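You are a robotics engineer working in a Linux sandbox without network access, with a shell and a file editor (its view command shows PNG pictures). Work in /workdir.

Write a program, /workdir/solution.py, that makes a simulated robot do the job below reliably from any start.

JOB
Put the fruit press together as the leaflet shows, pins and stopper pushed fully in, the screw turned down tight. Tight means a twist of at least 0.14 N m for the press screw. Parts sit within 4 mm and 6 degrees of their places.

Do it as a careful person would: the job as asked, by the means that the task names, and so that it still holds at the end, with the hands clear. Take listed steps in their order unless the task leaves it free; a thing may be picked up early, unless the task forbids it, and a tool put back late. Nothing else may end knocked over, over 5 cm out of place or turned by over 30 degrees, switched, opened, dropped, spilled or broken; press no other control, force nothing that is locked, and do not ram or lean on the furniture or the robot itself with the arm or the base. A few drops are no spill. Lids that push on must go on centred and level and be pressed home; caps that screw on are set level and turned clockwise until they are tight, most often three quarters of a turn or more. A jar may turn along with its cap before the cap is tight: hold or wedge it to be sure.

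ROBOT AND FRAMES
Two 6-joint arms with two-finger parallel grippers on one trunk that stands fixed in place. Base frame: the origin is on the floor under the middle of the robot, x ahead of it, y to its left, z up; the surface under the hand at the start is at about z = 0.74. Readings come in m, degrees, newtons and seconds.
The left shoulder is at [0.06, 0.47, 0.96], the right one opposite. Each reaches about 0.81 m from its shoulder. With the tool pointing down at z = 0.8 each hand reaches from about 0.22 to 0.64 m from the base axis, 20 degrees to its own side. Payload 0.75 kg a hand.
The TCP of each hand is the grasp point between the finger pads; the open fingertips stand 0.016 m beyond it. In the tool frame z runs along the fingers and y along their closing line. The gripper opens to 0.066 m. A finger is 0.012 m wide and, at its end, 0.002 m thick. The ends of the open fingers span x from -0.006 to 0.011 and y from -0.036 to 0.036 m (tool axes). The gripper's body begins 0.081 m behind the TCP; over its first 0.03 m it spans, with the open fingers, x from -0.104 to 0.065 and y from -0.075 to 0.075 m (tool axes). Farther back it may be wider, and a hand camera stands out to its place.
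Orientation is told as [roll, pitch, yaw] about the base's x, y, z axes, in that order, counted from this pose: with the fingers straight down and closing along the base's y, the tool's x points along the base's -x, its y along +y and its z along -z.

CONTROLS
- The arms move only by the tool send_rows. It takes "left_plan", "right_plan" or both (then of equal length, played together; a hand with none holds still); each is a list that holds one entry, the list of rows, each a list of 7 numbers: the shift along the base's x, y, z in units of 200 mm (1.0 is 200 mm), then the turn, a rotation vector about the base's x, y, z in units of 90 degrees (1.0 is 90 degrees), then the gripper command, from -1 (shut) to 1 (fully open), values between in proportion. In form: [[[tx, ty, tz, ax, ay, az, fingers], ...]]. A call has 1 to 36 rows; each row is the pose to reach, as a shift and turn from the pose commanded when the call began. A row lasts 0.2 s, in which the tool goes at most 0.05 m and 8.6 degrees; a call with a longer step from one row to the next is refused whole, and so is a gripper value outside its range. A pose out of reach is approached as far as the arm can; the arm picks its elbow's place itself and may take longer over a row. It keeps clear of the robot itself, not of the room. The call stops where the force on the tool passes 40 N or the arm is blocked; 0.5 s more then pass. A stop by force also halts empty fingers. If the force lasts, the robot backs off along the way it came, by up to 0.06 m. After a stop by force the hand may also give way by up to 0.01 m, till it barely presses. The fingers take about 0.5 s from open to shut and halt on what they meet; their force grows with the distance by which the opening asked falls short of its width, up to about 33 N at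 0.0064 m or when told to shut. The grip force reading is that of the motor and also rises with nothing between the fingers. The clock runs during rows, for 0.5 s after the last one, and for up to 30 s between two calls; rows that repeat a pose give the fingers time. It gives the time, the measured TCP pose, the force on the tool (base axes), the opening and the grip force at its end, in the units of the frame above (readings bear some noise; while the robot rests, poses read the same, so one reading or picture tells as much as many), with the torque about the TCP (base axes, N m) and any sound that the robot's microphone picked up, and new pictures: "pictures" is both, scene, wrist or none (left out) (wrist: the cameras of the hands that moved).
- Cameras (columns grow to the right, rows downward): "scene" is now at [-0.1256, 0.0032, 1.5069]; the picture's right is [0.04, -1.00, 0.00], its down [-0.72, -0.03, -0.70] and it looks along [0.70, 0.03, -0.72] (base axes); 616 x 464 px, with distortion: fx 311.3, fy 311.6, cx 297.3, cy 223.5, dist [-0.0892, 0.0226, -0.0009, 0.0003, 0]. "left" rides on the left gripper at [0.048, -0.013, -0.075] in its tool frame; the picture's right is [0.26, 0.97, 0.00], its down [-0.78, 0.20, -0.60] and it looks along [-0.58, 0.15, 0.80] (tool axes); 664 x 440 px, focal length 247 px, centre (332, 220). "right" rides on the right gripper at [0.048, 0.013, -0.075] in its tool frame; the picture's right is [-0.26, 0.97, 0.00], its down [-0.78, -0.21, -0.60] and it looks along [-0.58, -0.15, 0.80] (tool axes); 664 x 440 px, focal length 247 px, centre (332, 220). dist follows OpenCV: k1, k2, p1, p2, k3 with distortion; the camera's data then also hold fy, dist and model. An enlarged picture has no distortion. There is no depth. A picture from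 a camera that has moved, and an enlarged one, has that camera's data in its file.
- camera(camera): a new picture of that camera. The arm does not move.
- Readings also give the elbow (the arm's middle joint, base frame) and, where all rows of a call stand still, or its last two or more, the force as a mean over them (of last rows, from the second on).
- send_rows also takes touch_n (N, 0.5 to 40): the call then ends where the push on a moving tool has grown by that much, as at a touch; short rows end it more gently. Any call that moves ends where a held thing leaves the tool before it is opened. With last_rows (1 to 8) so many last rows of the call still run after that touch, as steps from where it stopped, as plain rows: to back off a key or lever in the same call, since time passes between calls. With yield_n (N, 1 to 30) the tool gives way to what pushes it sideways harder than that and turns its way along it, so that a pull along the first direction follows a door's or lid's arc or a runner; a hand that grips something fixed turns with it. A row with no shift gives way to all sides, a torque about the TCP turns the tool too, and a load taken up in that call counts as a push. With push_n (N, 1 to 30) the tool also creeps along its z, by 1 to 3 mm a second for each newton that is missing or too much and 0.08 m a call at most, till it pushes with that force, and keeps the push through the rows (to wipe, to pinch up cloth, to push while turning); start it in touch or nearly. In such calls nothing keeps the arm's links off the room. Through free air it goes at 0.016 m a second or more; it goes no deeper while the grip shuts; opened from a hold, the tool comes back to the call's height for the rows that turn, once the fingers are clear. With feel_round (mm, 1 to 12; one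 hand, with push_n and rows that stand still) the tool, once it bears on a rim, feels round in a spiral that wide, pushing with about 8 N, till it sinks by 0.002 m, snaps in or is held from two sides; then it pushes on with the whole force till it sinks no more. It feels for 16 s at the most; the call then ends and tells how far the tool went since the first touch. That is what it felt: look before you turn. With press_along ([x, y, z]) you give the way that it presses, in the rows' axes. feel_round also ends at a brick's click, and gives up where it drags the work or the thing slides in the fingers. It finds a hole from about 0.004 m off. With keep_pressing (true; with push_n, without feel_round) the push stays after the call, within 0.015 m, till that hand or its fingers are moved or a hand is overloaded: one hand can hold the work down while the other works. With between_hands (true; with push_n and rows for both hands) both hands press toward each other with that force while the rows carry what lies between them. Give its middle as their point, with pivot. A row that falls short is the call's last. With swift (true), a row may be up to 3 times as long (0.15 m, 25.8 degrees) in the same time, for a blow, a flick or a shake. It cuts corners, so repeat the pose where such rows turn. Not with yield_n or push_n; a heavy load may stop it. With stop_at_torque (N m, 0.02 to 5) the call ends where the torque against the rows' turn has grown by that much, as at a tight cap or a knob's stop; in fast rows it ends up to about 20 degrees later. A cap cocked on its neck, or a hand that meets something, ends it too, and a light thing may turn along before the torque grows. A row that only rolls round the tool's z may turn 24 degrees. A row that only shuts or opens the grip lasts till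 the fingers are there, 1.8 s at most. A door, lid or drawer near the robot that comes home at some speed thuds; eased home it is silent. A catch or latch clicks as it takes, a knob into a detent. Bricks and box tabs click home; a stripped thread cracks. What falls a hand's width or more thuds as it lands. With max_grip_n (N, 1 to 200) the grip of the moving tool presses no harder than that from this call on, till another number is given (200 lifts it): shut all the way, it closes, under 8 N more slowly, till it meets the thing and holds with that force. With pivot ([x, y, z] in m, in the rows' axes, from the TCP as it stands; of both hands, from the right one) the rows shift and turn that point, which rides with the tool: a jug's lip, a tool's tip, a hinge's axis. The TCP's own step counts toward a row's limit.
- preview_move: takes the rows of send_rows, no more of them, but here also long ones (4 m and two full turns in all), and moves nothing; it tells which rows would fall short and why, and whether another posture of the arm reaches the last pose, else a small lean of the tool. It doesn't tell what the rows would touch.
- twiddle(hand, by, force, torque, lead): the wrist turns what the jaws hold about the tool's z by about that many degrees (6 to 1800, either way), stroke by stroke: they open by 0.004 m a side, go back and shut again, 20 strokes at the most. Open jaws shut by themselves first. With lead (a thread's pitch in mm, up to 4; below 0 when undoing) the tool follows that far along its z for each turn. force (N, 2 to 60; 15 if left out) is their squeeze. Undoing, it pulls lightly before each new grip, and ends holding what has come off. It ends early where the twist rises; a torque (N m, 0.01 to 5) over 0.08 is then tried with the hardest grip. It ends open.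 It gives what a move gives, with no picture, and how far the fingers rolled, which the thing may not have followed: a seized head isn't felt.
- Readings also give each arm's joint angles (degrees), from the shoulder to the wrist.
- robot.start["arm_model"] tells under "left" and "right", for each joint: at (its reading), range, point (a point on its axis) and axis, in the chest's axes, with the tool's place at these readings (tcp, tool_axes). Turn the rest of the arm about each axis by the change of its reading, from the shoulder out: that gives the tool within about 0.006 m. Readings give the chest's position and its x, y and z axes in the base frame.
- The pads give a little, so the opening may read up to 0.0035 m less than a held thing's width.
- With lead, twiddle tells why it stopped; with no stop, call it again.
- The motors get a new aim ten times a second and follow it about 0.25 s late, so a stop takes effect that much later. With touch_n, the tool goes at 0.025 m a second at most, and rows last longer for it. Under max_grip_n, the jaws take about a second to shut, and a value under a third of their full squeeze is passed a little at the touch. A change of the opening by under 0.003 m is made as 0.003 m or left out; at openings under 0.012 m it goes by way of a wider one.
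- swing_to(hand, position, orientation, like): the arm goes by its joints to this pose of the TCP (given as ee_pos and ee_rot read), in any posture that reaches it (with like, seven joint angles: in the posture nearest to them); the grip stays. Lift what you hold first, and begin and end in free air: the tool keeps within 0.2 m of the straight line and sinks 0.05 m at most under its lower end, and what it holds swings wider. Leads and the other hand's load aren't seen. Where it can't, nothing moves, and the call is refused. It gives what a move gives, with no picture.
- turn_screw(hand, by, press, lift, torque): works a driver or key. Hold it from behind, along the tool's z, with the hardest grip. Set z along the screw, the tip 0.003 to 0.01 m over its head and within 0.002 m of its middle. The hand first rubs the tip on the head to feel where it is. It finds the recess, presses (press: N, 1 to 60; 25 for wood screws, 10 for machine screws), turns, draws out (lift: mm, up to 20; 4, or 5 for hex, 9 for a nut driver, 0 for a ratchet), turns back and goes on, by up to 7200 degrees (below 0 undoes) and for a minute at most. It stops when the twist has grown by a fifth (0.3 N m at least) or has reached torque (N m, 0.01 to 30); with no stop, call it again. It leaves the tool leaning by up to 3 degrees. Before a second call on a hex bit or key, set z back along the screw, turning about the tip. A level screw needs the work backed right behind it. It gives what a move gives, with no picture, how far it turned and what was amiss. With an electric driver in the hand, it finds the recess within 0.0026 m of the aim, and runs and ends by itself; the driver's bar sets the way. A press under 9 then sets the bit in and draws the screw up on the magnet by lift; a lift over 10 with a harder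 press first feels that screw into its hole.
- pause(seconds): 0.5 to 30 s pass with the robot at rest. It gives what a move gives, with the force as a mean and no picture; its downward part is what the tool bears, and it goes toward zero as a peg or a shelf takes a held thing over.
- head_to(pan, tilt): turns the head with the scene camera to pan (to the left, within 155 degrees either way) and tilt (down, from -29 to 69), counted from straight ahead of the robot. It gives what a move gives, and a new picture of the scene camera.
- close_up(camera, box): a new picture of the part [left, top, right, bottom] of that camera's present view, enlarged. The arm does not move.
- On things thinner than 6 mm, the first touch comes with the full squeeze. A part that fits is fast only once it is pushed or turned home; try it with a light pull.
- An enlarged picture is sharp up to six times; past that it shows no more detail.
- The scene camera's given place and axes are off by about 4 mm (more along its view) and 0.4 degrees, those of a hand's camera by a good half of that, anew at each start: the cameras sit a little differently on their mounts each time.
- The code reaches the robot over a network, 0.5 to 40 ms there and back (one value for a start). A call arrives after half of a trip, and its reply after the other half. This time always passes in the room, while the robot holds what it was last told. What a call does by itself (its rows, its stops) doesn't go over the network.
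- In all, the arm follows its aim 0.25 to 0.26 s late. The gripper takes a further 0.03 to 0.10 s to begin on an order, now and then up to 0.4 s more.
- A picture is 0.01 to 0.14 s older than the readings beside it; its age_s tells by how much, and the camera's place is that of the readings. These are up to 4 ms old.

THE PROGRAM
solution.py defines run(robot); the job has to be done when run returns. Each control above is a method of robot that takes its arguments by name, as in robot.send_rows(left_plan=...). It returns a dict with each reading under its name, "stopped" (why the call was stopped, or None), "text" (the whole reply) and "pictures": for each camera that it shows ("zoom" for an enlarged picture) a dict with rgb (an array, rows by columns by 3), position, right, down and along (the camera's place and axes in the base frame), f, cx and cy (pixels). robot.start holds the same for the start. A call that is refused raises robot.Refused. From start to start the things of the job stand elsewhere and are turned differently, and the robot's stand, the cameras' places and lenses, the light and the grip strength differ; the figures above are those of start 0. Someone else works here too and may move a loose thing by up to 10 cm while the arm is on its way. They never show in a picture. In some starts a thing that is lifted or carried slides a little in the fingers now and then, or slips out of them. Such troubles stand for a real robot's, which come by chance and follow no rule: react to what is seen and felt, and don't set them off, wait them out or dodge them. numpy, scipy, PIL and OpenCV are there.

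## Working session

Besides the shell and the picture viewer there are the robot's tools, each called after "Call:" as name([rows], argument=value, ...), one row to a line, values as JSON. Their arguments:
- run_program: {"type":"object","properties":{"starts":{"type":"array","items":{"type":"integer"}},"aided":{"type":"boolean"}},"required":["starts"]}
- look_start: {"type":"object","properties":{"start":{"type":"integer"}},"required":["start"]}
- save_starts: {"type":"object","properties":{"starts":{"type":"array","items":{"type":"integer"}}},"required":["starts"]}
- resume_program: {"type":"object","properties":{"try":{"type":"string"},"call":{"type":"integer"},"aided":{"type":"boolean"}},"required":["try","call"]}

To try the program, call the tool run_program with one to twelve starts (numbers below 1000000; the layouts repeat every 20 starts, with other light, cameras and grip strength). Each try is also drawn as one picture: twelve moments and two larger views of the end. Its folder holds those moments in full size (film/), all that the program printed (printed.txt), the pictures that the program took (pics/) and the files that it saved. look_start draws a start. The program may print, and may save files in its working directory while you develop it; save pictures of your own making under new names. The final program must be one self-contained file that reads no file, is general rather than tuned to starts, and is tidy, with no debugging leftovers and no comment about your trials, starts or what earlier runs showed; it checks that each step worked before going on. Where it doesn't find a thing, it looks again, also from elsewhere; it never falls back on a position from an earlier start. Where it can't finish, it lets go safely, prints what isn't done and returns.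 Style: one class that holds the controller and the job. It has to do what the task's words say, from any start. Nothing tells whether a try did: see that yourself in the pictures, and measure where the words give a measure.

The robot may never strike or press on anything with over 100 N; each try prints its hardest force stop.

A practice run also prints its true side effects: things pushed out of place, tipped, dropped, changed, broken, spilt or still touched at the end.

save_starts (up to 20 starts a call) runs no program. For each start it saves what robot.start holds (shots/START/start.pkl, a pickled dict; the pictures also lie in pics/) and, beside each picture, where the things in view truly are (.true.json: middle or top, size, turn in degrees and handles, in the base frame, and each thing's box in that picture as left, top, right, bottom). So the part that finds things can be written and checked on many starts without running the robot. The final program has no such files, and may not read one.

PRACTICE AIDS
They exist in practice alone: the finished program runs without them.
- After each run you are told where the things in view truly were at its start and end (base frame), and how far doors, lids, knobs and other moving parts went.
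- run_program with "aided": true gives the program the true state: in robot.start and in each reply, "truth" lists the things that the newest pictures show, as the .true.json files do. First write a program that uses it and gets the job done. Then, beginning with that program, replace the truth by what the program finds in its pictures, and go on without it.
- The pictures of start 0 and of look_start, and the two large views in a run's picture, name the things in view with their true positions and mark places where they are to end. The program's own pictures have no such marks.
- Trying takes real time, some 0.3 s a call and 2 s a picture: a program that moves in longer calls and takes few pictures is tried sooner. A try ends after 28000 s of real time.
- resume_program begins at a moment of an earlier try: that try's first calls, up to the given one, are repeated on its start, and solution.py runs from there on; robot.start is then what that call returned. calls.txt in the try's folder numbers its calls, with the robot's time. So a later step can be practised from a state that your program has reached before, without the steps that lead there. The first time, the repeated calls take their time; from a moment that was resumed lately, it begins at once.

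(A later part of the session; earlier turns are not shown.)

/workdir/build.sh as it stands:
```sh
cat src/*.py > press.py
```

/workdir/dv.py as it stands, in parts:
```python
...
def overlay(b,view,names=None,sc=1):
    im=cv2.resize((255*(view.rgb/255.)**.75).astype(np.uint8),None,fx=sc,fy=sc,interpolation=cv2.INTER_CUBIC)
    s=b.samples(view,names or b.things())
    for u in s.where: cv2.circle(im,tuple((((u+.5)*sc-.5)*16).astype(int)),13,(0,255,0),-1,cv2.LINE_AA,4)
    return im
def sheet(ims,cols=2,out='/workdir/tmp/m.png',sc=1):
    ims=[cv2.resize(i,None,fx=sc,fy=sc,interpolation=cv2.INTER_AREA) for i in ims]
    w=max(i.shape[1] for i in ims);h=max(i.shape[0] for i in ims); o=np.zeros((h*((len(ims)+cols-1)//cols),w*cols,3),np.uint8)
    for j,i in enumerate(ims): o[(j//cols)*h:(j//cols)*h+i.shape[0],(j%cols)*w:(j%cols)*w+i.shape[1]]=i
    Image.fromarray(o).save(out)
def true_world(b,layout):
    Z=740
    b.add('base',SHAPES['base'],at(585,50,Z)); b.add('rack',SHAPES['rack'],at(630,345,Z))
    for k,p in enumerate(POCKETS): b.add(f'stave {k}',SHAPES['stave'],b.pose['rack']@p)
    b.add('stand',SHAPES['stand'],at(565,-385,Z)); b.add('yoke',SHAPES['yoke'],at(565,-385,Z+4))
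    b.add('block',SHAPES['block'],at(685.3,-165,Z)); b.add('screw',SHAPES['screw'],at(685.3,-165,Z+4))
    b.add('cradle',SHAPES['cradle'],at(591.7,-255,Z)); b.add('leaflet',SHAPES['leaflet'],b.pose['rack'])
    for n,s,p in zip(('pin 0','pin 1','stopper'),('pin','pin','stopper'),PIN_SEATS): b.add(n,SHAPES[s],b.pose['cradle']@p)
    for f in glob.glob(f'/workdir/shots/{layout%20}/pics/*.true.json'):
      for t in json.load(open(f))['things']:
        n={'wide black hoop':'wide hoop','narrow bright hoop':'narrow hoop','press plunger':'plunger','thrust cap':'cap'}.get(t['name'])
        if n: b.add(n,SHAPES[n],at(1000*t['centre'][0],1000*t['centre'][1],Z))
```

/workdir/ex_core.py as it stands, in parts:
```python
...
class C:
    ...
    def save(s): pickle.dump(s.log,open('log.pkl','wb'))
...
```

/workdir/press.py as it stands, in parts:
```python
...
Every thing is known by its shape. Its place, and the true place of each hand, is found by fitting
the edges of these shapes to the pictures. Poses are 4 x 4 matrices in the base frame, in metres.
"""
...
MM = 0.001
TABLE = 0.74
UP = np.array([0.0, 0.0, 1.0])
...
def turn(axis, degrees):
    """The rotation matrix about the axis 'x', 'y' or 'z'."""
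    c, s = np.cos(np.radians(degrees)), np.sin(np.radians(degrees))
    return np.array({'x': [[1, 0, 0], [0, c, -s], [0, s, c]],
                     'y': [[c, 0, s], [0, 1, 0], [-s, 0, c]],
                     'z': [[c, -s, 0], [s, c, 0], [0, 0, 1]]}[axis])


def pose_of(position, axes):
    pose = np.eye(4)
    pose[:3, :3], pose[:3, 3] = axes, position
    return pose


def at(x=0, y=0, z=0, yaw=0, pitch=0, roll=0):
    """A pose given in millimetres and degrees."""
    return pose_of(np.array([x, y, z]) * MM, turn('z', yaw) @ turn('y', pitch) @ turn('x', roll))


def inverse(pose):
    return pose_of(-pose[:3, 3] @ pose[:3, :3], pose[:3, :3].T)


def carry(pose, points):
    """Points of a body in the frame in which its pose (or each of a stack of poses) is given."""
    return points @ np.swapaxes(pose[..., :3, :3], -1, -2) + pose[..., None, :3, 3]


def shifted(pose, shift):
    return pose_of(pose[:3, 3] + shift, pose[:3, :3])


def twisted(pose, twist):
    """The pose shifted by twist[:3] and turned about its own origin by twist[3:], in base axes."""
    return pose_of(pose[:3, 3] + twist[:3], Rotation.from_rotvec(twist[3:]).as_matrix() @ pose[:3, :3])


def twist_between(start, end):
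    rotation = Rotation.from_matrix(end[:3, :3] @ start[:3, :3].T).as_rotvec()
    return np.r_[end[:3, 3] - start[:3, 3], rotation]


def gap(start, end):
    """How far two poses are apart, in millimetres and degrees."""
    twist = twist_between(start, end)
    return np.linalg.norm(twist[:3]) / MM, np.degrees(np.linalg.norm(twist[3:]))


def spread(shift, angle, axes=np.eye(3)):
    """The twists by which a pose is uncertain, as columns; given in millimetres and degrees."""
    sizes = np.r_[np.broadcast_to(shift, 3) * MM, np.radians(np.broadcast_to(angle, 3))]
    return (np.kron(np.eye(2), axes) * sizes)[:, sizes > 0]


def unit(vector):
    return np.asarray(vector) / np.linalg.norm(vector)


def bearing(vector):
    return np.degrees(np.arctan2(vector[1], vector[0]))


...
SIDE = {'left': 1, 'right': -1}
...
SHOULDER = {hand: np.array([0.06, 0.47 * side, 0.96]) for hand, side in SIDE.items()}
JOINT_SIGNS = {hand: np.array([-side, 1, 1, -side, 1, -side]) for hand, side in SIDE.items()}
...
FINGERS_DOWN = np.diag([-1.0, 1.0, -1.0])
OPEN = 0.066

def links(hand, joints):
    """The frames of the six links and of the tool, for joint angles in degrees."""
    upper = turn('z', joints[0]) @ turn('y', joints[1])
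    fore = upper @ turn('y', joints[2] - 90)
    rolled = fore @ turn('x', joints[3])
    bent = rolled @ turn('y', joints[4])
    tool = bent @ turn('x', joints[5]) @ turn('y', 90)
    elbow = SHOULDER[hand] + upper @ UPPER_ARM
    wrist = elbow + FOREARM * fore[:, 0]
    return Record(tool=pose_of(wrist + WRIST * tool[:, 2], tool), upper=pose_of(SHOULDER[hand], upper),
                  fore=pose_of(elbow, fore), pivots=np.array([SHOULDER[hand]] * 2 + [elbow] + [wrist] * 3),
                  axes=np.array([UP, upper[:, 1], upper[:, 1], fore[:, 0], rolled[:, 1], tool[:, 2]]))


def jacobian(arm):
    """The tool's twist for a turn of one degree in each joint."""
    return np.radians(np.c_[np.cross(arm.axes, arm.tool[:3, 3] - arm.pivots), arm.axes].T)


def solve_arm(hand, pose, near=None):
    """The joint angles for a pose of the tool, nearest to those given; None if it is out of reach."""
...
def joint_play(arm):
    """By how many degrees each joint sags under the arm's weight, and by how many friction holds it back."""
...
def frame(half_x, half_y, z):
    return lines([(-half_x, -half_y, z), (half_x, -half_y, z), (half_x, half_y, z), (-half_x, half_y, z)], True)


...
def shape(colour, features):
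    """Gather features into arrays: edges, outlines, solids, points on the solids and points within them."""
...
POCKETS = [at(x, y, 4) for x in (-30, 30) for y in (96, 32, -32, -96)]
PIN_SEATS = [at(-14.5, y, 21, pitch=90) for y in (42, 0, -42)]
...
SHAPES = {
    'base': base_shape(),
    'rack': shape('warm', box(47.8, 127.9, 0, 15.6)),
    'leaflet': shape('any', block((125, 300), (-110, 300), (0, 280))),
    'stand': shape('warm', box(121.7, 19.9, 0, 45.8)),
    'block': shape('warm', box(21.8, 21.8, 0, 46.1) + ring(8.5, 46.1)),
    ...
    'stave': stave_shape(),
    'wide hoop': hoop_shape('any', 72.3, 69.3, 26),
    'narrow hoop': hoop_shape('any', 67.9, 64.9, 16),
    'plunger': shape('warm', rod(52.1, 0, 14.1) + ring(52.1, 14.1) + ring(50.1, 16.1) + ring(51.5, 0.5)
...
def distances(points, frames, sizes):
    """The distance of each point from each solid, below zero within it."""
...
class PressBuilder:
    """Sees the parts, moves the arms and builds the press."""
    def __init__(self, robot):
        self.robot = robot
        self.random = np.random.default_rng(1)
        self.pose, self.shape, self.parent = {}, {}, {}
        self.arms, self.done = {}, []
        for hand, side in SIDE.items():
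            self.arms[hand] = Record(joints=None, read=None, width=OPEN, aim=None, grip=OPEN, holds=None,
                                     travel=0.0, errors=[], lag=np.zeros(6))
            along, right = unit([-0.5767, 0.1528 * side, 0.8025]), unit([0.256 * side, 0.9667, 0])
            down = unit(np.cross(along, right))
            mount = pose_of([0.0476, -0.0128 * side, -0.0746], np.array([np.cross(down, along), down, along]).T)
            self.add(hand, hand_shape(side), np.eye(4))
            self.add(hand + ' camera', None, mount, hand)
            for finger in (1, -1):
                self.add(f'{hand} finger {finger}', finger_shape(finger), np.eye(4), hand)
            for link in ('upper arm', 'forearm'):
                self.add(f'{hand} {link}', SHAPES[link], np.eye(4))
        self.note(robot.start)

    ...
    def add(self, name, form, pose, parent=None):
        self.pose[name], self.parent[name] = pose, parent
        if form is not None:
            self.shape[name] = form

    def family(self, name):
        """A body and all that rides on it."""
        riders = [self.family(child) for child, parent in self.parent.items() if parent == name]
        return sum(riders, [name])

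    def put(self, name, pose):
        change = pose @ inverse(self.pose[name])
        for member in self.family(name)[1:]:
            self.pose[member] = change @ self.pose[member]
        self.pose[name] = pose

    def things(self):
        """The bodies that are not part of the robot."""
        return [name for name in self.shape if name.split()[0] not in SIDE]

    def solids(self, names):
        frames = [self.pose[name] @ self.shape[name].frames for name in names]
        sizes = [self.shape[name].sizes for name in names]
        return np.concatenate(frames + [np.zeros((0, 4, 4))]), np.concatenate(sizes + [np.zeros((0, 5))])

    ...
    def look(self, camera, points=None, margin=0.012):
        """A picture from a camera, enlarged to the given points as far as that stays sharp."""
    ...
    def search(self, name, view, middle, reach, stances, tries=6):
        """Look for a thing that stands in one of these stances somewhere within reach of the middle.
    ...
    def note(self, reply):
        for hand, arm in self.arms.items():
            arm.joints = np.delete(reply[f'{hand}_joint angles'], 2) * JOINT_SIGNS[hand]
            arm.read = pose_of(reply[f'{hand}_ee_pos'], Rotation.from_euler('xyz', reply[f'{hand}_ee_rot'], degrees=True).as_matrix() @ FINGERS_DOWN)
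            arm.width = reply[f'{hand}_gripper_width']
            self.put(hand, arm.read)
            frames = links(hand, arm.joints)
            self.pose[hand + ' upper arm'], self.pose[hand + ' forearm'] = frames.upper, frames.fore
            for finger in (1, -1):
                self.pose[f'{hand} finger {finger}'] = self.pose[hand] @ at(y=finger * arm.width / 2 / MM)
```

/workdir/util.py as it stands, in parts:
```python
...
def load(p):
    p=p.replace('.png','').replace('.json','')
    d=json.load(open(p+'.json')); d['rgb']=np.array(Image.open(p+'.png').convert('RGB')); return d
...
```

```bash
cd /workdir; python - <<'E'
s=open('src/b_vision.py').read()
s=s.replace("""                                     travel=0.0, errors=[], lag=np.zeros(6))""","""                                     error=np.zeros(30), doubt=np.eye(30), trim=np.zeros(6))""")
open('src/b_vision.py','w').write(s)
E
cat > src/d_motion.py <<'E'
    # ------------------------------------------------------------ where the hands truly are

    def error_terms(self, hand, joints):
        """The twists that make up the way from the tool's reading to its true pose; the last six are local."""
        arm = links(hand, joints)
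        per_joint = jacobian(arm)
        return np.c_[2 * per_joint, 0.6 * per_joint * joint_play(arm)[0], spread(1.2, 0.8, arm.tool[:3, :3]),
                     spread(1.5, 0.4), spread(1.0, 0.2)]

    def note(self, reply):
        """Bring the model of the robot up to these readings."""
        for hand, arm in self.arms.items():
            axes = Rotation.from_euler('xyz', reply[f'{hand}_ee_rot'], degrees=True).as_matrix() @ FINGERS_DOWN
            read = pose_of(reply[f'{hand}_ee_pos'], axes)
            joints = np.delete(reply[f'{hand}_joint angles'], 2) * JOINT_SIGNS[hand]
            per_joint = jacobian(links(hand, joints)) * np.repeat([1 / MM, 300], 3)[:, None]
            miss = twist_between(links(hand, joints).tool, read) * np.repeat([1 / MM, 300], 3)
            joints = joints + np.linalg.solve(per_joint.T @ per_joint + 4 * np.eye(6), per_joint.T @ miss)
            if arm.joints is not None:
                fade = np.r_[np.ones(24), np.full(6, np.exp(-abs(joints - arm.joints).max() / 20))]
                arm.error, arm.doubt = fade * arm.error, np.outer(fade, fade) * arm.doubt + np.diag(1 - fade ** 2)
            arm.read, arm.joints, arm.width = read, joints, reply[f'{hand}_gripper_width']
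            arm.force = np.array(reply[f'{hand}_ft_force'])
            self.put(hand, twisted(read, self.error_terms(hand, joints) @ arm.error))
            frames = links(hand, joints)
            self.pose[f'{hand} upper arm'], self.pose[f'{hand} forearm'] = frames.upper, frames.fore
            for finger in (1, -1):
                self.pose[f'{hand} finger {finger}'] = self.pose[hand] @ at(y=finger * arm.width / 2 / MM)
        return reply

    def hand_spread(self, hand):
        """The twists by which the hand's true pose is uncertain."""
        arm = self.arms[hand]
        terms, floor = self.error_terms(hand, arm.joints), spread(1.2, 0.3)
        return np.linalg.cholesky(1.5 * terms @ arm.doubt @ terms.T + floor @ floor.T)

    def learn(self, hand, result):
        """Take the pose that a fit has found for the hand into the model of its error."""
        arm = self.arms[hand]
        terms = self.error_terms(hand, arm.joints)
        arm.doubt[24:, 24:] += 0.5 * np.eye(6)
        gain = arm.doubt @ terms.T @ np.linalg.inv(terms @ arm.doubt @ terms.T + result.doubt[hand])
        arm.error = arm.error + gain @ (twist_between(arm.read, self.pose[hand]) - terms @ arm.error)
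        arm.doubt = arm.doubt - gain @ terms @ arm.doubt
        left = twist_between(arm.read, self.pose[hand]) - terms @ arm.error
        arm.error[24:] += np.linalg.solve(terms[:, 24:], left)

    def joints_for(self, hand, pose, near=None):
        """The joint readings at which the tool truly has this pose; None if it is out of reach."""
        joints = solve_arm(hand, pose, near)
        if joints is None:
            joints = solve_arm(hand, shifted(pose, 0.015 * unit(SHOULDER[hand] - pose[:3, 3])), near)
        for _ in range(2):
            if joints is not None:
                error = self.error_terms(hand, joints) @ self.arms[hand].error
                joints = solve_arm(hand, twisted(pose, -error), joints)
        return joints

    # ------------------------------------------------------------ keeping clear

    def obstacles(self, hand, ignore=()):
        own = self.family(hand) + [f'{hand} upper arm', f'{hand} forearm', *ignore]
        return self.solids([name for name in self.shape if name not in own])

    def hull(self, hand, width, loaded=False):
        """Points on the hand at this opening, and on its load, in the tool frame."""
        points = [self.shape[hand].skin]
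        points += [self.shape[f'{hand} finger {finger}'].skin + (0, finger * width / 2, 0) for finger in (1, -1)]
        if loaded and self.arms[hand].holds:
            points += [carry(inverse(self.pose[hand]) @ self.pose[name], self.shape[name].skin)
                       for name in self.family(self.arms[hand].holds)]
        return np.concatenate(points)

    def room(self, points, obstacles, enough=0.03):
        """The least distance of these points from the obstacles and the table."""
        frames, sizes = obstacles
        extent = np.einsum('mij,mj->mi', abs(frames[:, :3, :3]), sizes[:, :3]) + enough
        low, high = frames[:, :3, 3] - extent, frames[:, :3, 3] + extent
        near = ((low < points.max(axis=0)) & (high > points.min(axis=0))).all(axis=1)
        least = min(enough, points[:, 2].min() - TABLE)
        close = ((points[:, None] > low[near]) & (points[:, None] < high[near])).all(axis=2)
        if close.any():
            near[near] = close.any(axis=0)
            least = min(least, distances(points[close.any(axis=1)], frames[near], sizes[near]).min())
        return least

    def arm_room(self, hand, joints, hull, obstacles):
        arm = links(hand, joints)
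        tool = twisted(arm.tool, self.error_terms(hand, joints) @ self.arms[hand].error)
        forearm = np.linspace(arm.pivots[2], arm.pivots[3], 12)
        return min(self.room(carry(tool, hull), obstacles), self.room(forearm, obstacles, 0.07) - 0.04)

    def route(self, hand, goal):
        """Joint angles along a free way from where the arm is to the goal."""
        arm, obstacles = self.arms[hand], self.obstacles(hand)
        hull = self.hull(hand, arm.width, loaded=True)
        ends = [(links(hand, joints).tool, self.arm_room(hand, joints, hull, obstacles))
                for joints in (arm.joints, goal)]

        def is_free(start, end):
            for joints in np.linspace(start, end, int(abs((end - start) * (2, 2, 1.5, 1, 1, 0.6)).max() / 3) + 2):
                tool = links(hand, joints).tool
                needed = min([0.024] + [room - 0.002 + 0.2 * gap(pose, tool)[0] * MM for pose, room in ends])
                if self.arm_room(hand, joints, hull, obstacles) < needed:
                    return False
            return True

        def raised(joints, height):
            tool = links(hand, joints).tool
            for back in (0, 0.03, 0.06, 0.1):
                higher = solve_arm(hand, shifted(tool, height * UP + back * unit(SHOULDER[hand] - tool[:3, 3])), joints)
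                if higher is not None and abs(higher - joints).max() < 60:
                    return higher
            return joints + (0, -100 * height, 0, 0, 0, 0)

        if is_free(arm.joints, goal):
            return [goal]
        for height in (0.04, 0.08, 0.13, 0.2, 0.28):
            first, last = raised(arm.joints, height), raised(goal, height)
            for way in ([first, goal], [last, goal], [first, last, goal]):
                if all(is_free(start, end) for start, end in zip([arm.joints] + way, way)):
                    return way
        for _ in range(150):
            way = [joints + self.random.normal(0, 1, 6) * (12, 12, 14, 10, 15, 10) + (0, -14, 4, 0, 0, 0)
                   for joints in (arm.joints, goal)] + [goal]
            if all(25 < joints[2] < 140 and abs(joints[3:]).max() < 170 and joints[4] < 120 for joints in way[:2]):
                if all(is_free(start, end) for start, end in zip([arm.joints] + way, way)):
                    return way
        raise RuntimeError(f'the {hand} arm has no free way')

    # ------------------------------------------------------------ moving

    def send(self, hand, aims, **options):
        """Give the motors these joint angles, one a row. Tells whether all rows ran."""
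        arm = self.arms[hand]
        poses = []
        for joints in aims:
            pose = links(hand, joints).tool
            start = poses[-1] if poses else arm.aim
            count = int(max(np.divide(gap(start, pose), (140, 24)))) + 1
            poses += [twisted(start, twist_between(start, pose) * (k + 1) / count) for k in range(count)]
        while poses:
            count = next((k for k, pose in enumerate(poses[:36]) if gap(arm.aim, pose)[1] > 160), 36)
            batch, poses = poses[:count], poses[count:]
            rows = [[*(twist_between(arm.aim, pose) / np.repeat([0.2, np.pi / 2], 3)).tolist(), 2 * arm.grip / OPEN - 1]
                    for pose in batch]
            reply = self.note(self.robot.send_rows(**{f'{hand}_plan': [rows]}, swift=True, **options))
            arm.aim = arm.read if reply['stopped'] else batch[-1]
            if reply['stopped']:
                return False
        return True

    def follow(self, hand, path, rest=2):
        """Lead the joints along a path, leaning the aims against sag and friction, and then let them rest."""
        arm = self.arms[hand]
        aims = []
        for before, joints in zip([arm.joints] + path, path):
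            sag, friction = joint_play(links(hand, joints))
            aims.append(joints - sag + friction * np.clip((joints - before) / 0.03, -1, 1))
        return self.send(hand, aims + aims[-1:] * rest + [joints - sag])

    def travel(self, hand, pose):
        """Go to a pose by a free way."""
        goal = self.joints_for(hand, pose)
        if goal is None:
            raise RuntimeError(f'the {hand} hand cannot reach its goal')
        path, start = [], self.arms[hand].joints
        for joints in self.route(hand, goal):
            count = int(abs((joints - start) / (4, 4, 5, 9, 8, 13)).max()) + 3
            share = (1 - np.cos(np.linspace(0, np.pi, count + 1)[1:])) / 4 + np.linspace(0, 0.5, count + 1)[1:]
            path += list(start + share[:, None] * (joints - start))
            start = joints
        if not self.follow(hand, path):
            raise RuntimeError(f'the {hand} arm was stopped on its way')

    def line(self, hand, pose, pace=0.008):
        """Joint angles along the straight line from the hand to a pose."""
        start, path = self.pose[hand], [self.arms[hand].joints]
        count = int(max(np.divide(gap(start, pose), (pace / MM, 4)))) + 1
        for k in range(count):
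            path.append(self.joints_for(hand, twisted(start, twist_between(start, pose) * (k + 1) / count), path[-1]))
            if path[-1] is None:
                raise RuntimeError(f'the {hand} hand cannot reach its goal')
        return path[1:]

    def glide(self, hand, pose, pace=0.008):
        return self.follow(hand, self.line(hand, pose, pace))

    def set_fingers(self, hand, width, rows=3):
        arm = self.arms[hand]
        arm.grip = float(np.clip(width, 0, OPEN))
        self.note(self.robot.send_rows(**{f'{hand}_plan': [[[0] * 6 + [2 * arm.grip / OPEN - 1]] * rows]}))

    def park_pose(self, hand):
        return pose_of([0.24, 0.56 * SIDE[hand], 1.12], FINGERS_DOWN)

    def park(self, hand):
        if gap(self.pose[hand], self.park_pose(hand))[0] > 40:
            self.travel(hand, self.park_pose(hand))

    def wake(self, hand):
        """Take the arm out of the scene camera's way, from a known aim."""
        pose = self.park_pose(hand)
        angles = Rotation.from_matrix(pose[:3, :3] @ FINGERS_DOWN).as_euler('xyz', degrees=True)
        rise = max(0.0, 1.17 - self.arms[hand].read[2, 3])
        self.note(self.robot.send_rows(**{f'{hand}_plan': [[[0, 0, rise / 0.2 * k / 6, 0, 0, 0, 1] for k in range(1, 7)]]}))
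        self.note(self.robot.swing_to(hand=hand, position=pose[:3, 3].tolist(), orientation=angles.tolist(),
                                      like=np.insert(solve_arm(hand, pose) * JOINT_SIGNS[hand], 2, 0).tolist()))
        self.arms[hand].aim = pose

E
cat > src/e_survey.py <<'E'
    # ------------------------------------------------------------ finding things

    def bounds(self, *names):
        return np.concatenate([carry(self.pose[name], self.shape[name].skin) for name in names])

    def aim_head(self, pan, tilt):
        picture = self.note(self.robot.head_to(pan=pan, tilt=tilt))['pictures']['scene']
        left, _, right = np.linalg.svd(np.array([picture['right'], picture['down'], picture['along']]).T)
        self.add('scene camera', None, pose_of(picture['position'], left @ right))

    def survey(self):
        """Find all things on the table with the scene camera."""
        self.aim_head(2, 42)
        for name in ('base', 'rack', 'stand', 'block', 'cradle', 'plunger', 'cap', 'wide hoop', 'narrow hoop'):
            self.add(name, SHAPES[name], at())
        riders = [(f'stave {k}', 'stave', 'rack', pocket) for k, pocket in enumerate(POCKETS)]
        riders += [('yoke', 'yoke', 'stand', at(z=4)), ('screw', 'screw', 'block', at(z=4))]
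        riders += [(name, name.split()[0], 'cradle', seat) for name, seat in zip(('pin 0', 'pin 1', 'stopper'), PIN_SEATS)]
        for name, kind, holder, seat in riders:
            self.add(name, SHAPES[kind], seat, holder)
        bands = [np.array([0.52, y, TABLE]) for y in (-0.34, 0.03, 0.4)]
        corners = np.array([(x, y, z) for x, z in ((-0.27, 0), (0.2, 0.16)) for y in (-0.26, 0.26)])
        views = [self.look('scene', middle + corners) for middle in bands]
        facing = [at(yaw=yaw) for yaw in range(-40, 41, 10)]
        for name in [name for name in self.things() if self.parent[name] is None]:
            stances = facing if len(self.family(name)) > 1 or name == 'base' else [at()]
            matches = sum((self.search(name, view, middle, (0.22, 0.19), stances, 4)
                           for view, middle in zip(views, bands)), [])
            matches.sort(key=lambda match: -match[0])
            print(name, [(round(m, 2), (1000*p[:2, 3]).round().tolist(), round(bearing(p[:3, 0]))) for m, p in matches[:3]])
            self.put(name, matches[0][1])
        roots = [name for name in self.things() if self.parent[name] is None]
        views = [self.look('scene', self.bounds(*self.family(name))) for name in roots]
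        free = {name: spread((3, 3, 0), (0, 0, 2)) for name in roots}
        result = self.fit(views, {'scene camera': spread(4, 0.4), **free}, hunt=False)
        result = self.fit(views, {'scene camera': spread(4, 0.4), **free}, hunt=False)
        print({name: round(share, 2) for name, share in result.share.items()})
        self.add('leaflet', SHAPES['leaflet'], self.pose['rack'])

    def calibrate(self, hand):
        """Find how the hand's camera sits from its fingers, and the arm's error from views of the base."""
        camera, fingers = f'{hand} camera', [f'{hand} finger {finger}' for finger in (1, -1)]
        base = self.pose['base'][:3, 3]
        heading = bearing(base - SHOULDER[hand])
        for k, (swing, tilt, roll) in enumerate(((0, 45, 0), (35, 50, 0), (-30, 30, 180), (10, 60, 0))):
            axes = tool_axes(heading + SIDE[hand] * swing, tilt, roll)
            place = base + 0.3 * UP - (0.1, 0.1, 0.16, 0.1)[k] * unit([*(base - SHOULDER[hand])[:2], 0])
            self.travel(hand, pose_of(place, axes))
            if k < 3:
                self.set_fingers(hand, (OPEN, 0.036, OPEN)[k])
            view = self.look(hand)
            mount = spread((1.5, 1.5, 3) if k == 0 else (0.7, 0.7, 1.5), 0.1, self.pose[camera][:3, :3])
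            if k < 3:
                r = self.fit([view], {camera: mount}, fingers)
            self.fit([view], {hand: self.hand_spread(hand)})
            result = self.fit([view], {hand: self.hand_spread(hand)})
            print(hand, round(r.overall, 2), (1000 * (inverse(self.pose[hand]) @ self.pose[camera])[:3, 3]).round(1), round(result.overall, 2), round(result.met))
            if result.overall > 0.55:
                self.learn(hand, result)

E
python - <<'E'
s=open('/workdir/src/a_geometry.py').read()
s=s.replace('''def links(hand''','''def tool_axes(heading, tilt, roll=0):
    """The tool, tilted from straight down toward a heading; at a roll of zero its camera is underneath."""
    return turn('z', heading) @ turn('y', -tilt) @ FINGERS_DOWN @ turn('z', roll)


def links(hand''')
open('/workdir/src/a_geometry.py','w').write(s)
E
sh build.sh
cat > harness.py <<'E'
"""practice harness: logs calls, draws fits, saves state"""
import sys,os,pickle,time,traceback
sys.path.insert(0,'/workdir')
import press
from press import *
from dv import overlay
from PIL import Image
np.set_printoptions(precision=2,suppress=True,linewidth=200)
S6=np.array([1e3]*3+[57.3]*3)
class Rob:
    def __init__(s,r,n=0): s.r=r; s.n=n; s.start=r.start; s.Refused=r.Refused; s.last=r.start; s.truth={}; s.log=[]
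    def __getattr__(s,k):
        f=getattr(s.r,k)
        def g(**kw):
            r=f(**kw); s.n+=1
            if 'left_ee_pos' in r:
                s.last=r
                if r['stopped']: print('#',s.n,'STOP',r['stopped'])
                for l in r['text'].split('\n'):
                    if any(w in l for w in('sound','heard','click','thud','crack','short','slip')): print('#',s.n,l[:150])
            if 'truth' in r: s.truth=r['truth']
            s.log.append((s.n,k,r.get('text')))
            return r
        return g
class Dev(PressBuilder):
    draw=True
    def fit(s,views,free,names=None,hunt=True):
        import inspect
        top=inspect.stack()[1].function not in('search',)
        if top and s.draw: pre=pickle.dumps((s.pose,s.parent,free,names,hunt,[(v.camera,v.f,v.centre,v.n) for v in views]))
        r=PressBuilder.fit(s,views,free,names,hunt)
        if top and s.draw:
            os.makedirs('fits',exist_ok=True); s.k=getattr(s,'k',0)+1
            open(f'fits/{views[-1].n:04d}_{s.k}.pkl','wb').write(pre)
            for v in views: Image.fromarray(overlay(s,v,names)).save(f'fits/{v.n:04d}.jpg',quality=88)
        return r
    def view_of(s,c,p):
        v=PressBuilder.view_of(s,c,p); v.n=s.robot.n; return v
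    def mark(s,tag):
        d={k:v for k,v in s.__dict__.items() if k!='robot'}
        pickle.dump((d,s.robot.n,s.robot.start),open(f'state_{s.robot.n}.pkl','wb')); print('== MARK',tag,s.robot.n,'t',s.robot.last['time_s'])
def fresh(robot): return Dev(Rob(robot))
def resume(robot,run,n):
    import glob
    d,n,start=pickle.load(open(glob.glob(f'/workdir/runs/{run:03d}_*/state_{n}.pkl')[0] if isinstance(run,int) else f'/workdir/runs/{run}/state_{n}.pkl','rb'))
    b=Dev.__new__(Dev); b.__dict__.update(d); b.robot=Rob(robot,n); b.robot.start=start
    for name in b.things():
        kind=name if name in SHAPES else name.split()[0]
        b.shape[name]=SHAPES[kind]
    return b
def finish(b): pickle.dump(b.robot.log,open('log.pkl','wb'))
E
cat > solution.py <<'E'
import sys; sys.path.insert(0,'/workdir')
from harness import *
def run(robot):
    b=fresh(robot); t=time.time()
    for h in SIDE: b.wake(h)
    b.survey(); print(time.time()-t)
    print({n:(1000*b.pose[n][:3,3]).round(1).tolist() for n in b.things() if b.parent[n] is None})
    for h in SIDE: b.calibrate(h); b.park(h)
    b.mark('surveyed'); finish(b)
E
```

```text
(no output)
```

Call:
run_program(starts=[0], aided=true)

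```text
start 0: the program ran to its end; ended at 71 s after 41 calls; force stops 0; side effects: none; picture: runs/007_start0/film.png
truly, at the start (base frame, m): basket stave middle [0.6, 0.441, 0.801], turned -90.0 degrees; basket stave middle [0.6, 0.377, 0.801], turned -90.0 degrees; basket stave middle [0.6, 0.313, 0.801], turned -90.0 degrees; basket stave middle [0.6, 0.249, 0.801], turned -90.0 degrees; basket stave middle [0.66, 0.441, 0.801], turned -90.0 degrees; basket stave middle [0.66, 0.377, 0.801], turned -90.0 degrees; basket stave middle [0.66, 0.313, 0.801], turned -90.0 degrees; basket stave middle [0.66, 0.249, 0.801], turned -90.0 degrees; wide black hoop middle [0.382, 0.277, 0.753], turned -82.0 degrees; narrow bright hoop middle [0.384, 0.468, 0.748], turned -107.0 degrees; press plunger middle [0.36, -0.065, 0.807], turned -67.0 degrees; thrust cap middle [0.468, -0.287, 0.75], turned -117.0 degrees; press yoke middle [0.565, -0.385, 0.856], turned 0.0 degrees; yoke pin middle [0.601, -0.213, 0.761], turned -90.0 degrees; yoke pin middle [0.601, -0.255, 0.761], turned -90.0 degrees; spout stopper middle [0.601, -0.297, 0.761], turned -90.0 degrees
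truly, at the end (base frame, m): basket stave middle [0.6, 0.441, 0.801], turned -90.0 degrees; basket stave middle [0.6, 0.377, 0.801], turned -90.0 degrees; basket stave middle [0.6, 0.313, 0.801], turned -90.0 degrees; basket stave middle [0.6, 0.249, 0.801], turned -90.0 degrees; basket stave middle [0.66, 0.441, 0.801], turned -90.0 degrees; basket stave middle [0.66, 0.377, 0.801], turned -90.0 degrees; basket stave middle [0.66, 0.313, 0.801], turned -90.0 degrees; basket stave middle [0.66, 0.249, 0.801], turned -90.0 degrees; wide black hoop middle [0.382, 0.277, 0.753], turned -82.0 degrees; narrow bright hoop middle [0.384, 0.468, 0.748], turned -107.0 degrees; press plunger middle [0.36, -0.065, 0.807], turned -67.0 degrees; thrust cap middle [0.468, -0.287, 0.75], turned -117.0 degrees; press yoke middle [0.565, -0.385, 0.856], turned 0.0 degrees; yoke pin middle [0.601, -0.213, 0.761], turned -90.0 degrees; yoke pin middle [0.601, -0.255, 0.761], turned -90.0 degrees; spout stopper middle [0.601, -0.297, 0.761], turned -90.0 degrees
(1 is at the shoulder); short by 0.017 m and 0.0 degrees)
base [(np.float64(0.9), [581.0, 55.0], 0), (np.float64(0.9), [581.0, 55.0], 0), (np.float64(0.9), [581.0, 55.0], 0)]
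rack [(np.float64(0.9), [629.0, 350.0], 0), (np.float64(0.9), [629.0, 350.0], 0), (np.float64(0.89), [629.0, 350.0], 0)]
stand [(np.float64(0.89), [557.0, -379.0], 0), (np.float64(0.88), [557.0, -379.0], 0), (np.float64(0.88), [557.0, -379.0], 0)]
block [(np.float64(0.71), [679.0, -160.0], 0), (np.float64(0.69), [679.0, -160.0], 0), (np.float64(0.57), [675.0, 286.0], 17)]
cradle [(np.float64(0.73), [585.0, -249.0], -1), (np.float64(0.68), [583.0, -249.0], 1), (np.float64(0.52), [716.0, 403.0], -37)]
plunger [(np.float64(0.79), [356.0, -60.0], 0), (np.float64(0.78), [356.0, -60.0], 0), (np.float64(0.78), [356.0, -60.0], 0)]
cap [(np.float64(0.76), [461.0, -281.0], 0), (np.float64(0.57), [586.0, -257.0], 0), (np.float64(0.44), [586.0, -199.0], 0)]
wide hoop [(np.float64(0.81), [380.0, 283.0], 0), (np.float64(0.8), [380.0, 283.0], 0), (np.float64(0.56), [594.0, 53.0], 0)]
narrow hoop [(np.float64(0.9), [383.0, 475.0], 0), (np.float64(0.88), [383.0, 475.0], 0), (np.float64(0.42), [391.0, 468.0], 0)]
{'base': np.float64(0.94), 'rack': np.float64(0.79), 'stand': np.float64(0.89), 'block': np.float64(0.92), 'cradle': np.float64(0.68), 'plunger': np.float64(0.6), 'cap': np.float64(0.7), 'wide hoop': np.float64(0.84), 'narrow hoop': np.float64(0.92), 'stave 0': np.float64(0.91), 'stave 1': np.float64(0.93), 'stave 2': np.float64(0.91), 'stave 3': np.float64(0.9), 'stave 4': np.float64(0.91), 'stave 5': np.float64(0.92), 'stave 6': np.float64(0.94), 'stave 7': np.float64(0.96), 'yoke': np.float64(0.95), 'screw': np.float64(0.38), 'pin 0': np.float64(0.84), 'pin 1': np.float64(0.88), 'stopper': np.float64(0.81)}
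26.61176872253418
{'base': [580.9, 54.9, 740.0], 'rack': [627.6, 349.8, 740.0], 'stand': [559.4, -380.2, 740.0], 'block': [680.5, -160.5, 740.0], 'cradle': [586.3, -250.2, 740.0], 'plunger': [355.8, -59.3, 740.0], 'cap': [461.6, -281.4, 740.0], 'wide hoop': [379.0, 283.0, 740.0], 'narrow hoop': [381.7, 473.9, 740.0], 'leaflet': [627.6, 349.8, 740.0]}
left 0.92 [ 47.7 -10.7 -73. ] 0.84 497
left 0.94 [ 47.7 -10.6 -72.7] 0.95 394
left 0.94 [ 47.7 -10.6 -73. ] 0.81 802
left 0.94 [ 47.7 -10.6 -73. ] 0.75 121
right 0.94 [ 44.1  15.7 -70.9] 0.91 647
right 0.94 [ 44.1  15.7 -70.8] 0.74 112
right 0.94 [ 44.1  15.7 -70.9] 0.84 628
right 0.94 [ 44.1  15.7 -70.9] 0.94 143
== MARK surveyed 41 t 71.2
```

```bash
cd /workdir; head -3 runs/007*/printed.txt | cut -c1-300; cat > fs.py <<'E'
import sys,glob
from dv import *
from PIL import ImageDraw
run=sorted(glob.glob(f'/workdir/runs/{sys.argv[1]}*'))[0]; ims=[]
for n in sys.argv[4:]:
    f=glob.glob(f'{run}/pics/{int(n[1:]):03d}_*.png')[0] if n[0]=='r' else f'{run}/fits/{int(n):04d}.jpg'
    i=Image.open(f).convert('RGB'); ImageDraw.Draw(i).text((3,3),n,fill=(255,255,0),font_size=20); ims.append(np.array(i))
sheet(ims,int(sys.argv[2]),sc=float(sys.argv[3]))
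E
ls runs/007*/fits/*.jpg | xargs -n1 basename | tr '\n' ' '; python fs.py 007 3 0.8 12 13 14 15 16 17
```

```text
# 3 right hand out of reach, approached as far as the arm can: row 5 (row 5: joint 5 at its end (1 is at the shoulder); short by 0.017 m and 0.0 degrees)
base [(np.float64(0.9), [581.0, 55.0], 0), (np.float64(0.9), [581.0, 55.0], 0), (np.float64(0.9), [581.0, 55.0], 0)]
rack [(np.float64(0.9), [629.0, 350.0], 0), (np.float64(0.9), [629.0, 350.0], 0), (np.float64(0.89), [629.0, 350.0], 0)]
0009.jpg 0010.jpg 0011.jpg 0012.jpg 0013.jpg 0014.jpg 0015.jpg 0016.jpg 0017.jpg 0020.jpg 0023.jpg 0026.jpg 0028.jpg 0032.jpg 0035.jpg 0038.jpg 0040.jpg 
```

View /workdir/tmp/m.png

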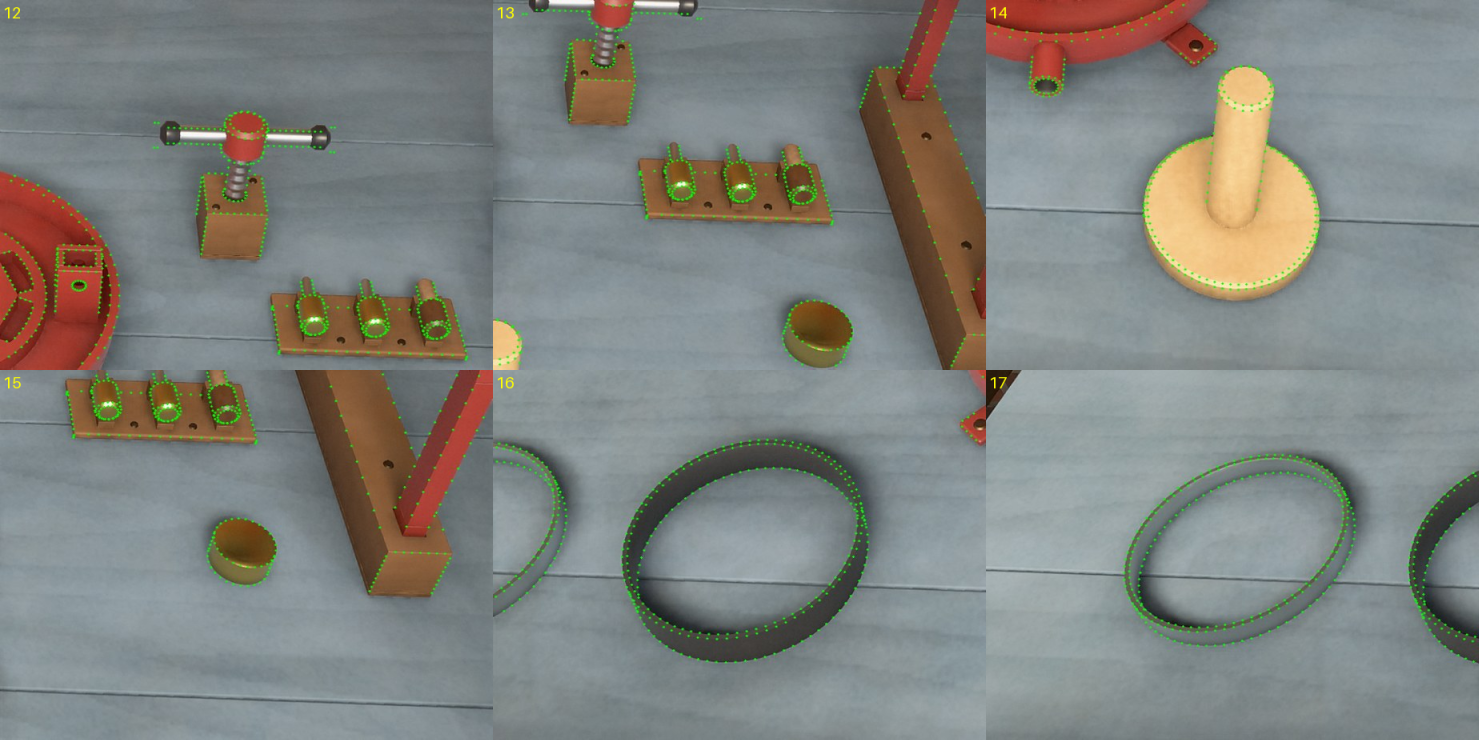

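```bash
cd /workdir; cat > g5.py <<'E'
from g3 import *
par,X,views=pickle.load(open('tmp/w1.pkl','rb'))
par.update(cx=.601,chx=.0305,br=.0052,bl=.05,kr=.008,kl=.055,hb=.1,wRi=.0693,hc=.003)
fit(world,par,['cx','chx','chy','cz','br','bl','kr','hb','h0','h1','hR','hc','tr','wRi','wRo','cR','bx'],views,X,rads=(4,3,2,2),fixcam=list(X),verbose=False)
print({k:round(par[k]*1e3,1) for k in ['cx','chx','chy','cz','br','bl','kr','hb','h0','h1','hR','hc','tr','wRi','wRo','cR','bx']})
pickle.dump((par,X,views),open('tmp/w2.pkl','wb'))
for i,(c,k) in enumerate(views): 
    if c['f']>300: print(i,k,end='; ')
sel=[v for v in views if v[1] in('c20','c23','c14','c28') and v[0]['f']>300]
draw(world,par,sel,X,cols=2,sc=1.15)
E
python g5.py
```

```text
{'cx': np.float64(600.2), 'chx': np.float64(29.5), 'chy': np.float64(64.6), 'cz': np.float64(5.1), 'br': np.float64(4.8), 'bl': np.float64(49.7), 'kr': np.float64(7.2), 'hb': np.float64(100.5), 'h0': np.float64(87.4), 'h1': np.float64(114.0), 'hR': np.float64(14.9), 'hc': np.float64(3.0), 'tr': np.float64(7.6), 'wRi': np.float64(69.6), 'wRo': np.float64(72.3), 'cR': np.float64(19.5), 'bx': np.float64(685.3)}
0 s; 1 s; 2 s; 3 s; 4 s; 5 s; 6 s; 7 s; 8 s; 9 s; 10 s; 11 s; 24 b36; 26 b40; 28 b45; 30 b49; 32 b61; 34 b65; 36 b70; 38 c4; 40 c7; 42 c10; 44 c14; 46 c20; 48 c23; 50 c28; 52 c35; 54 c38; 
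```

View /workdir/tmp/m.png

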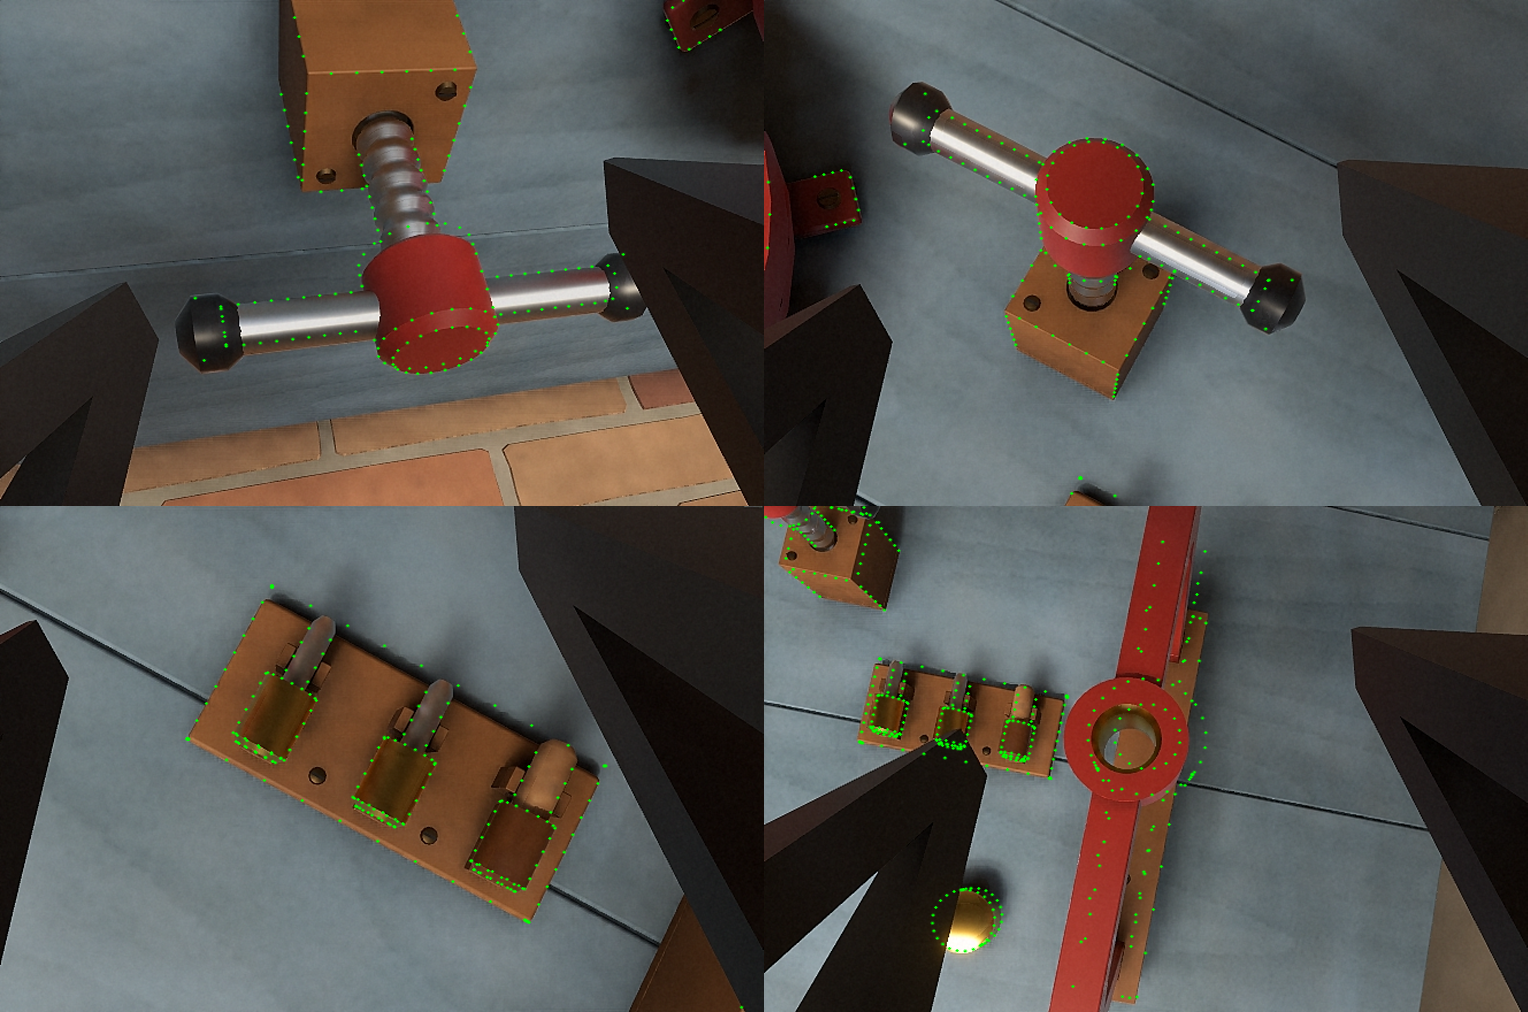

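```bash
cd /workdir; sed -i 's/cx=.601,chx=.0305,br=.0052,bl=.05,kr=.008,kl=.055,hb=.1,/cx=.5975,chx=.027,br=.006,bl=.05,kr=.0087,kl=.056,hb=.1015,/; s/rads=(4,3,2,2)/rads=(3,2,2)/' g5.py; python g5.py | head -1 | sed 's/np.float64//g'
python - <<'E'
from dv import *
a=np.array(Image.open(glob.glob('runs/004*/pics/087_zoom.png')[0]).convert('RGB'));b=np.array(Image.open(glob.glob('runs/004*/pics/096_zoom.png')[0]).convert('RGB'))
m=np.array(Image.open('tmp/m.png'))
sheet([m[:506,:764],m[506:,:764]],2)
E
```

```text
{'cx': (597.8), 'chx': (27.2), 'chy': (64.6), 'cz': (5.2), 'br': (5.9), 'bl': (50.8), 'kr': (8.6), 'hb': (101.9), 'h0': (87.4), 'h1': (114.0), 'hR': (15.0), 'hc': (3.0), 'tr': (7.6), 'wRi': (69.6), 'wRo': (72.2), 'cR': (19.6), 'bx': (685.3)}
```

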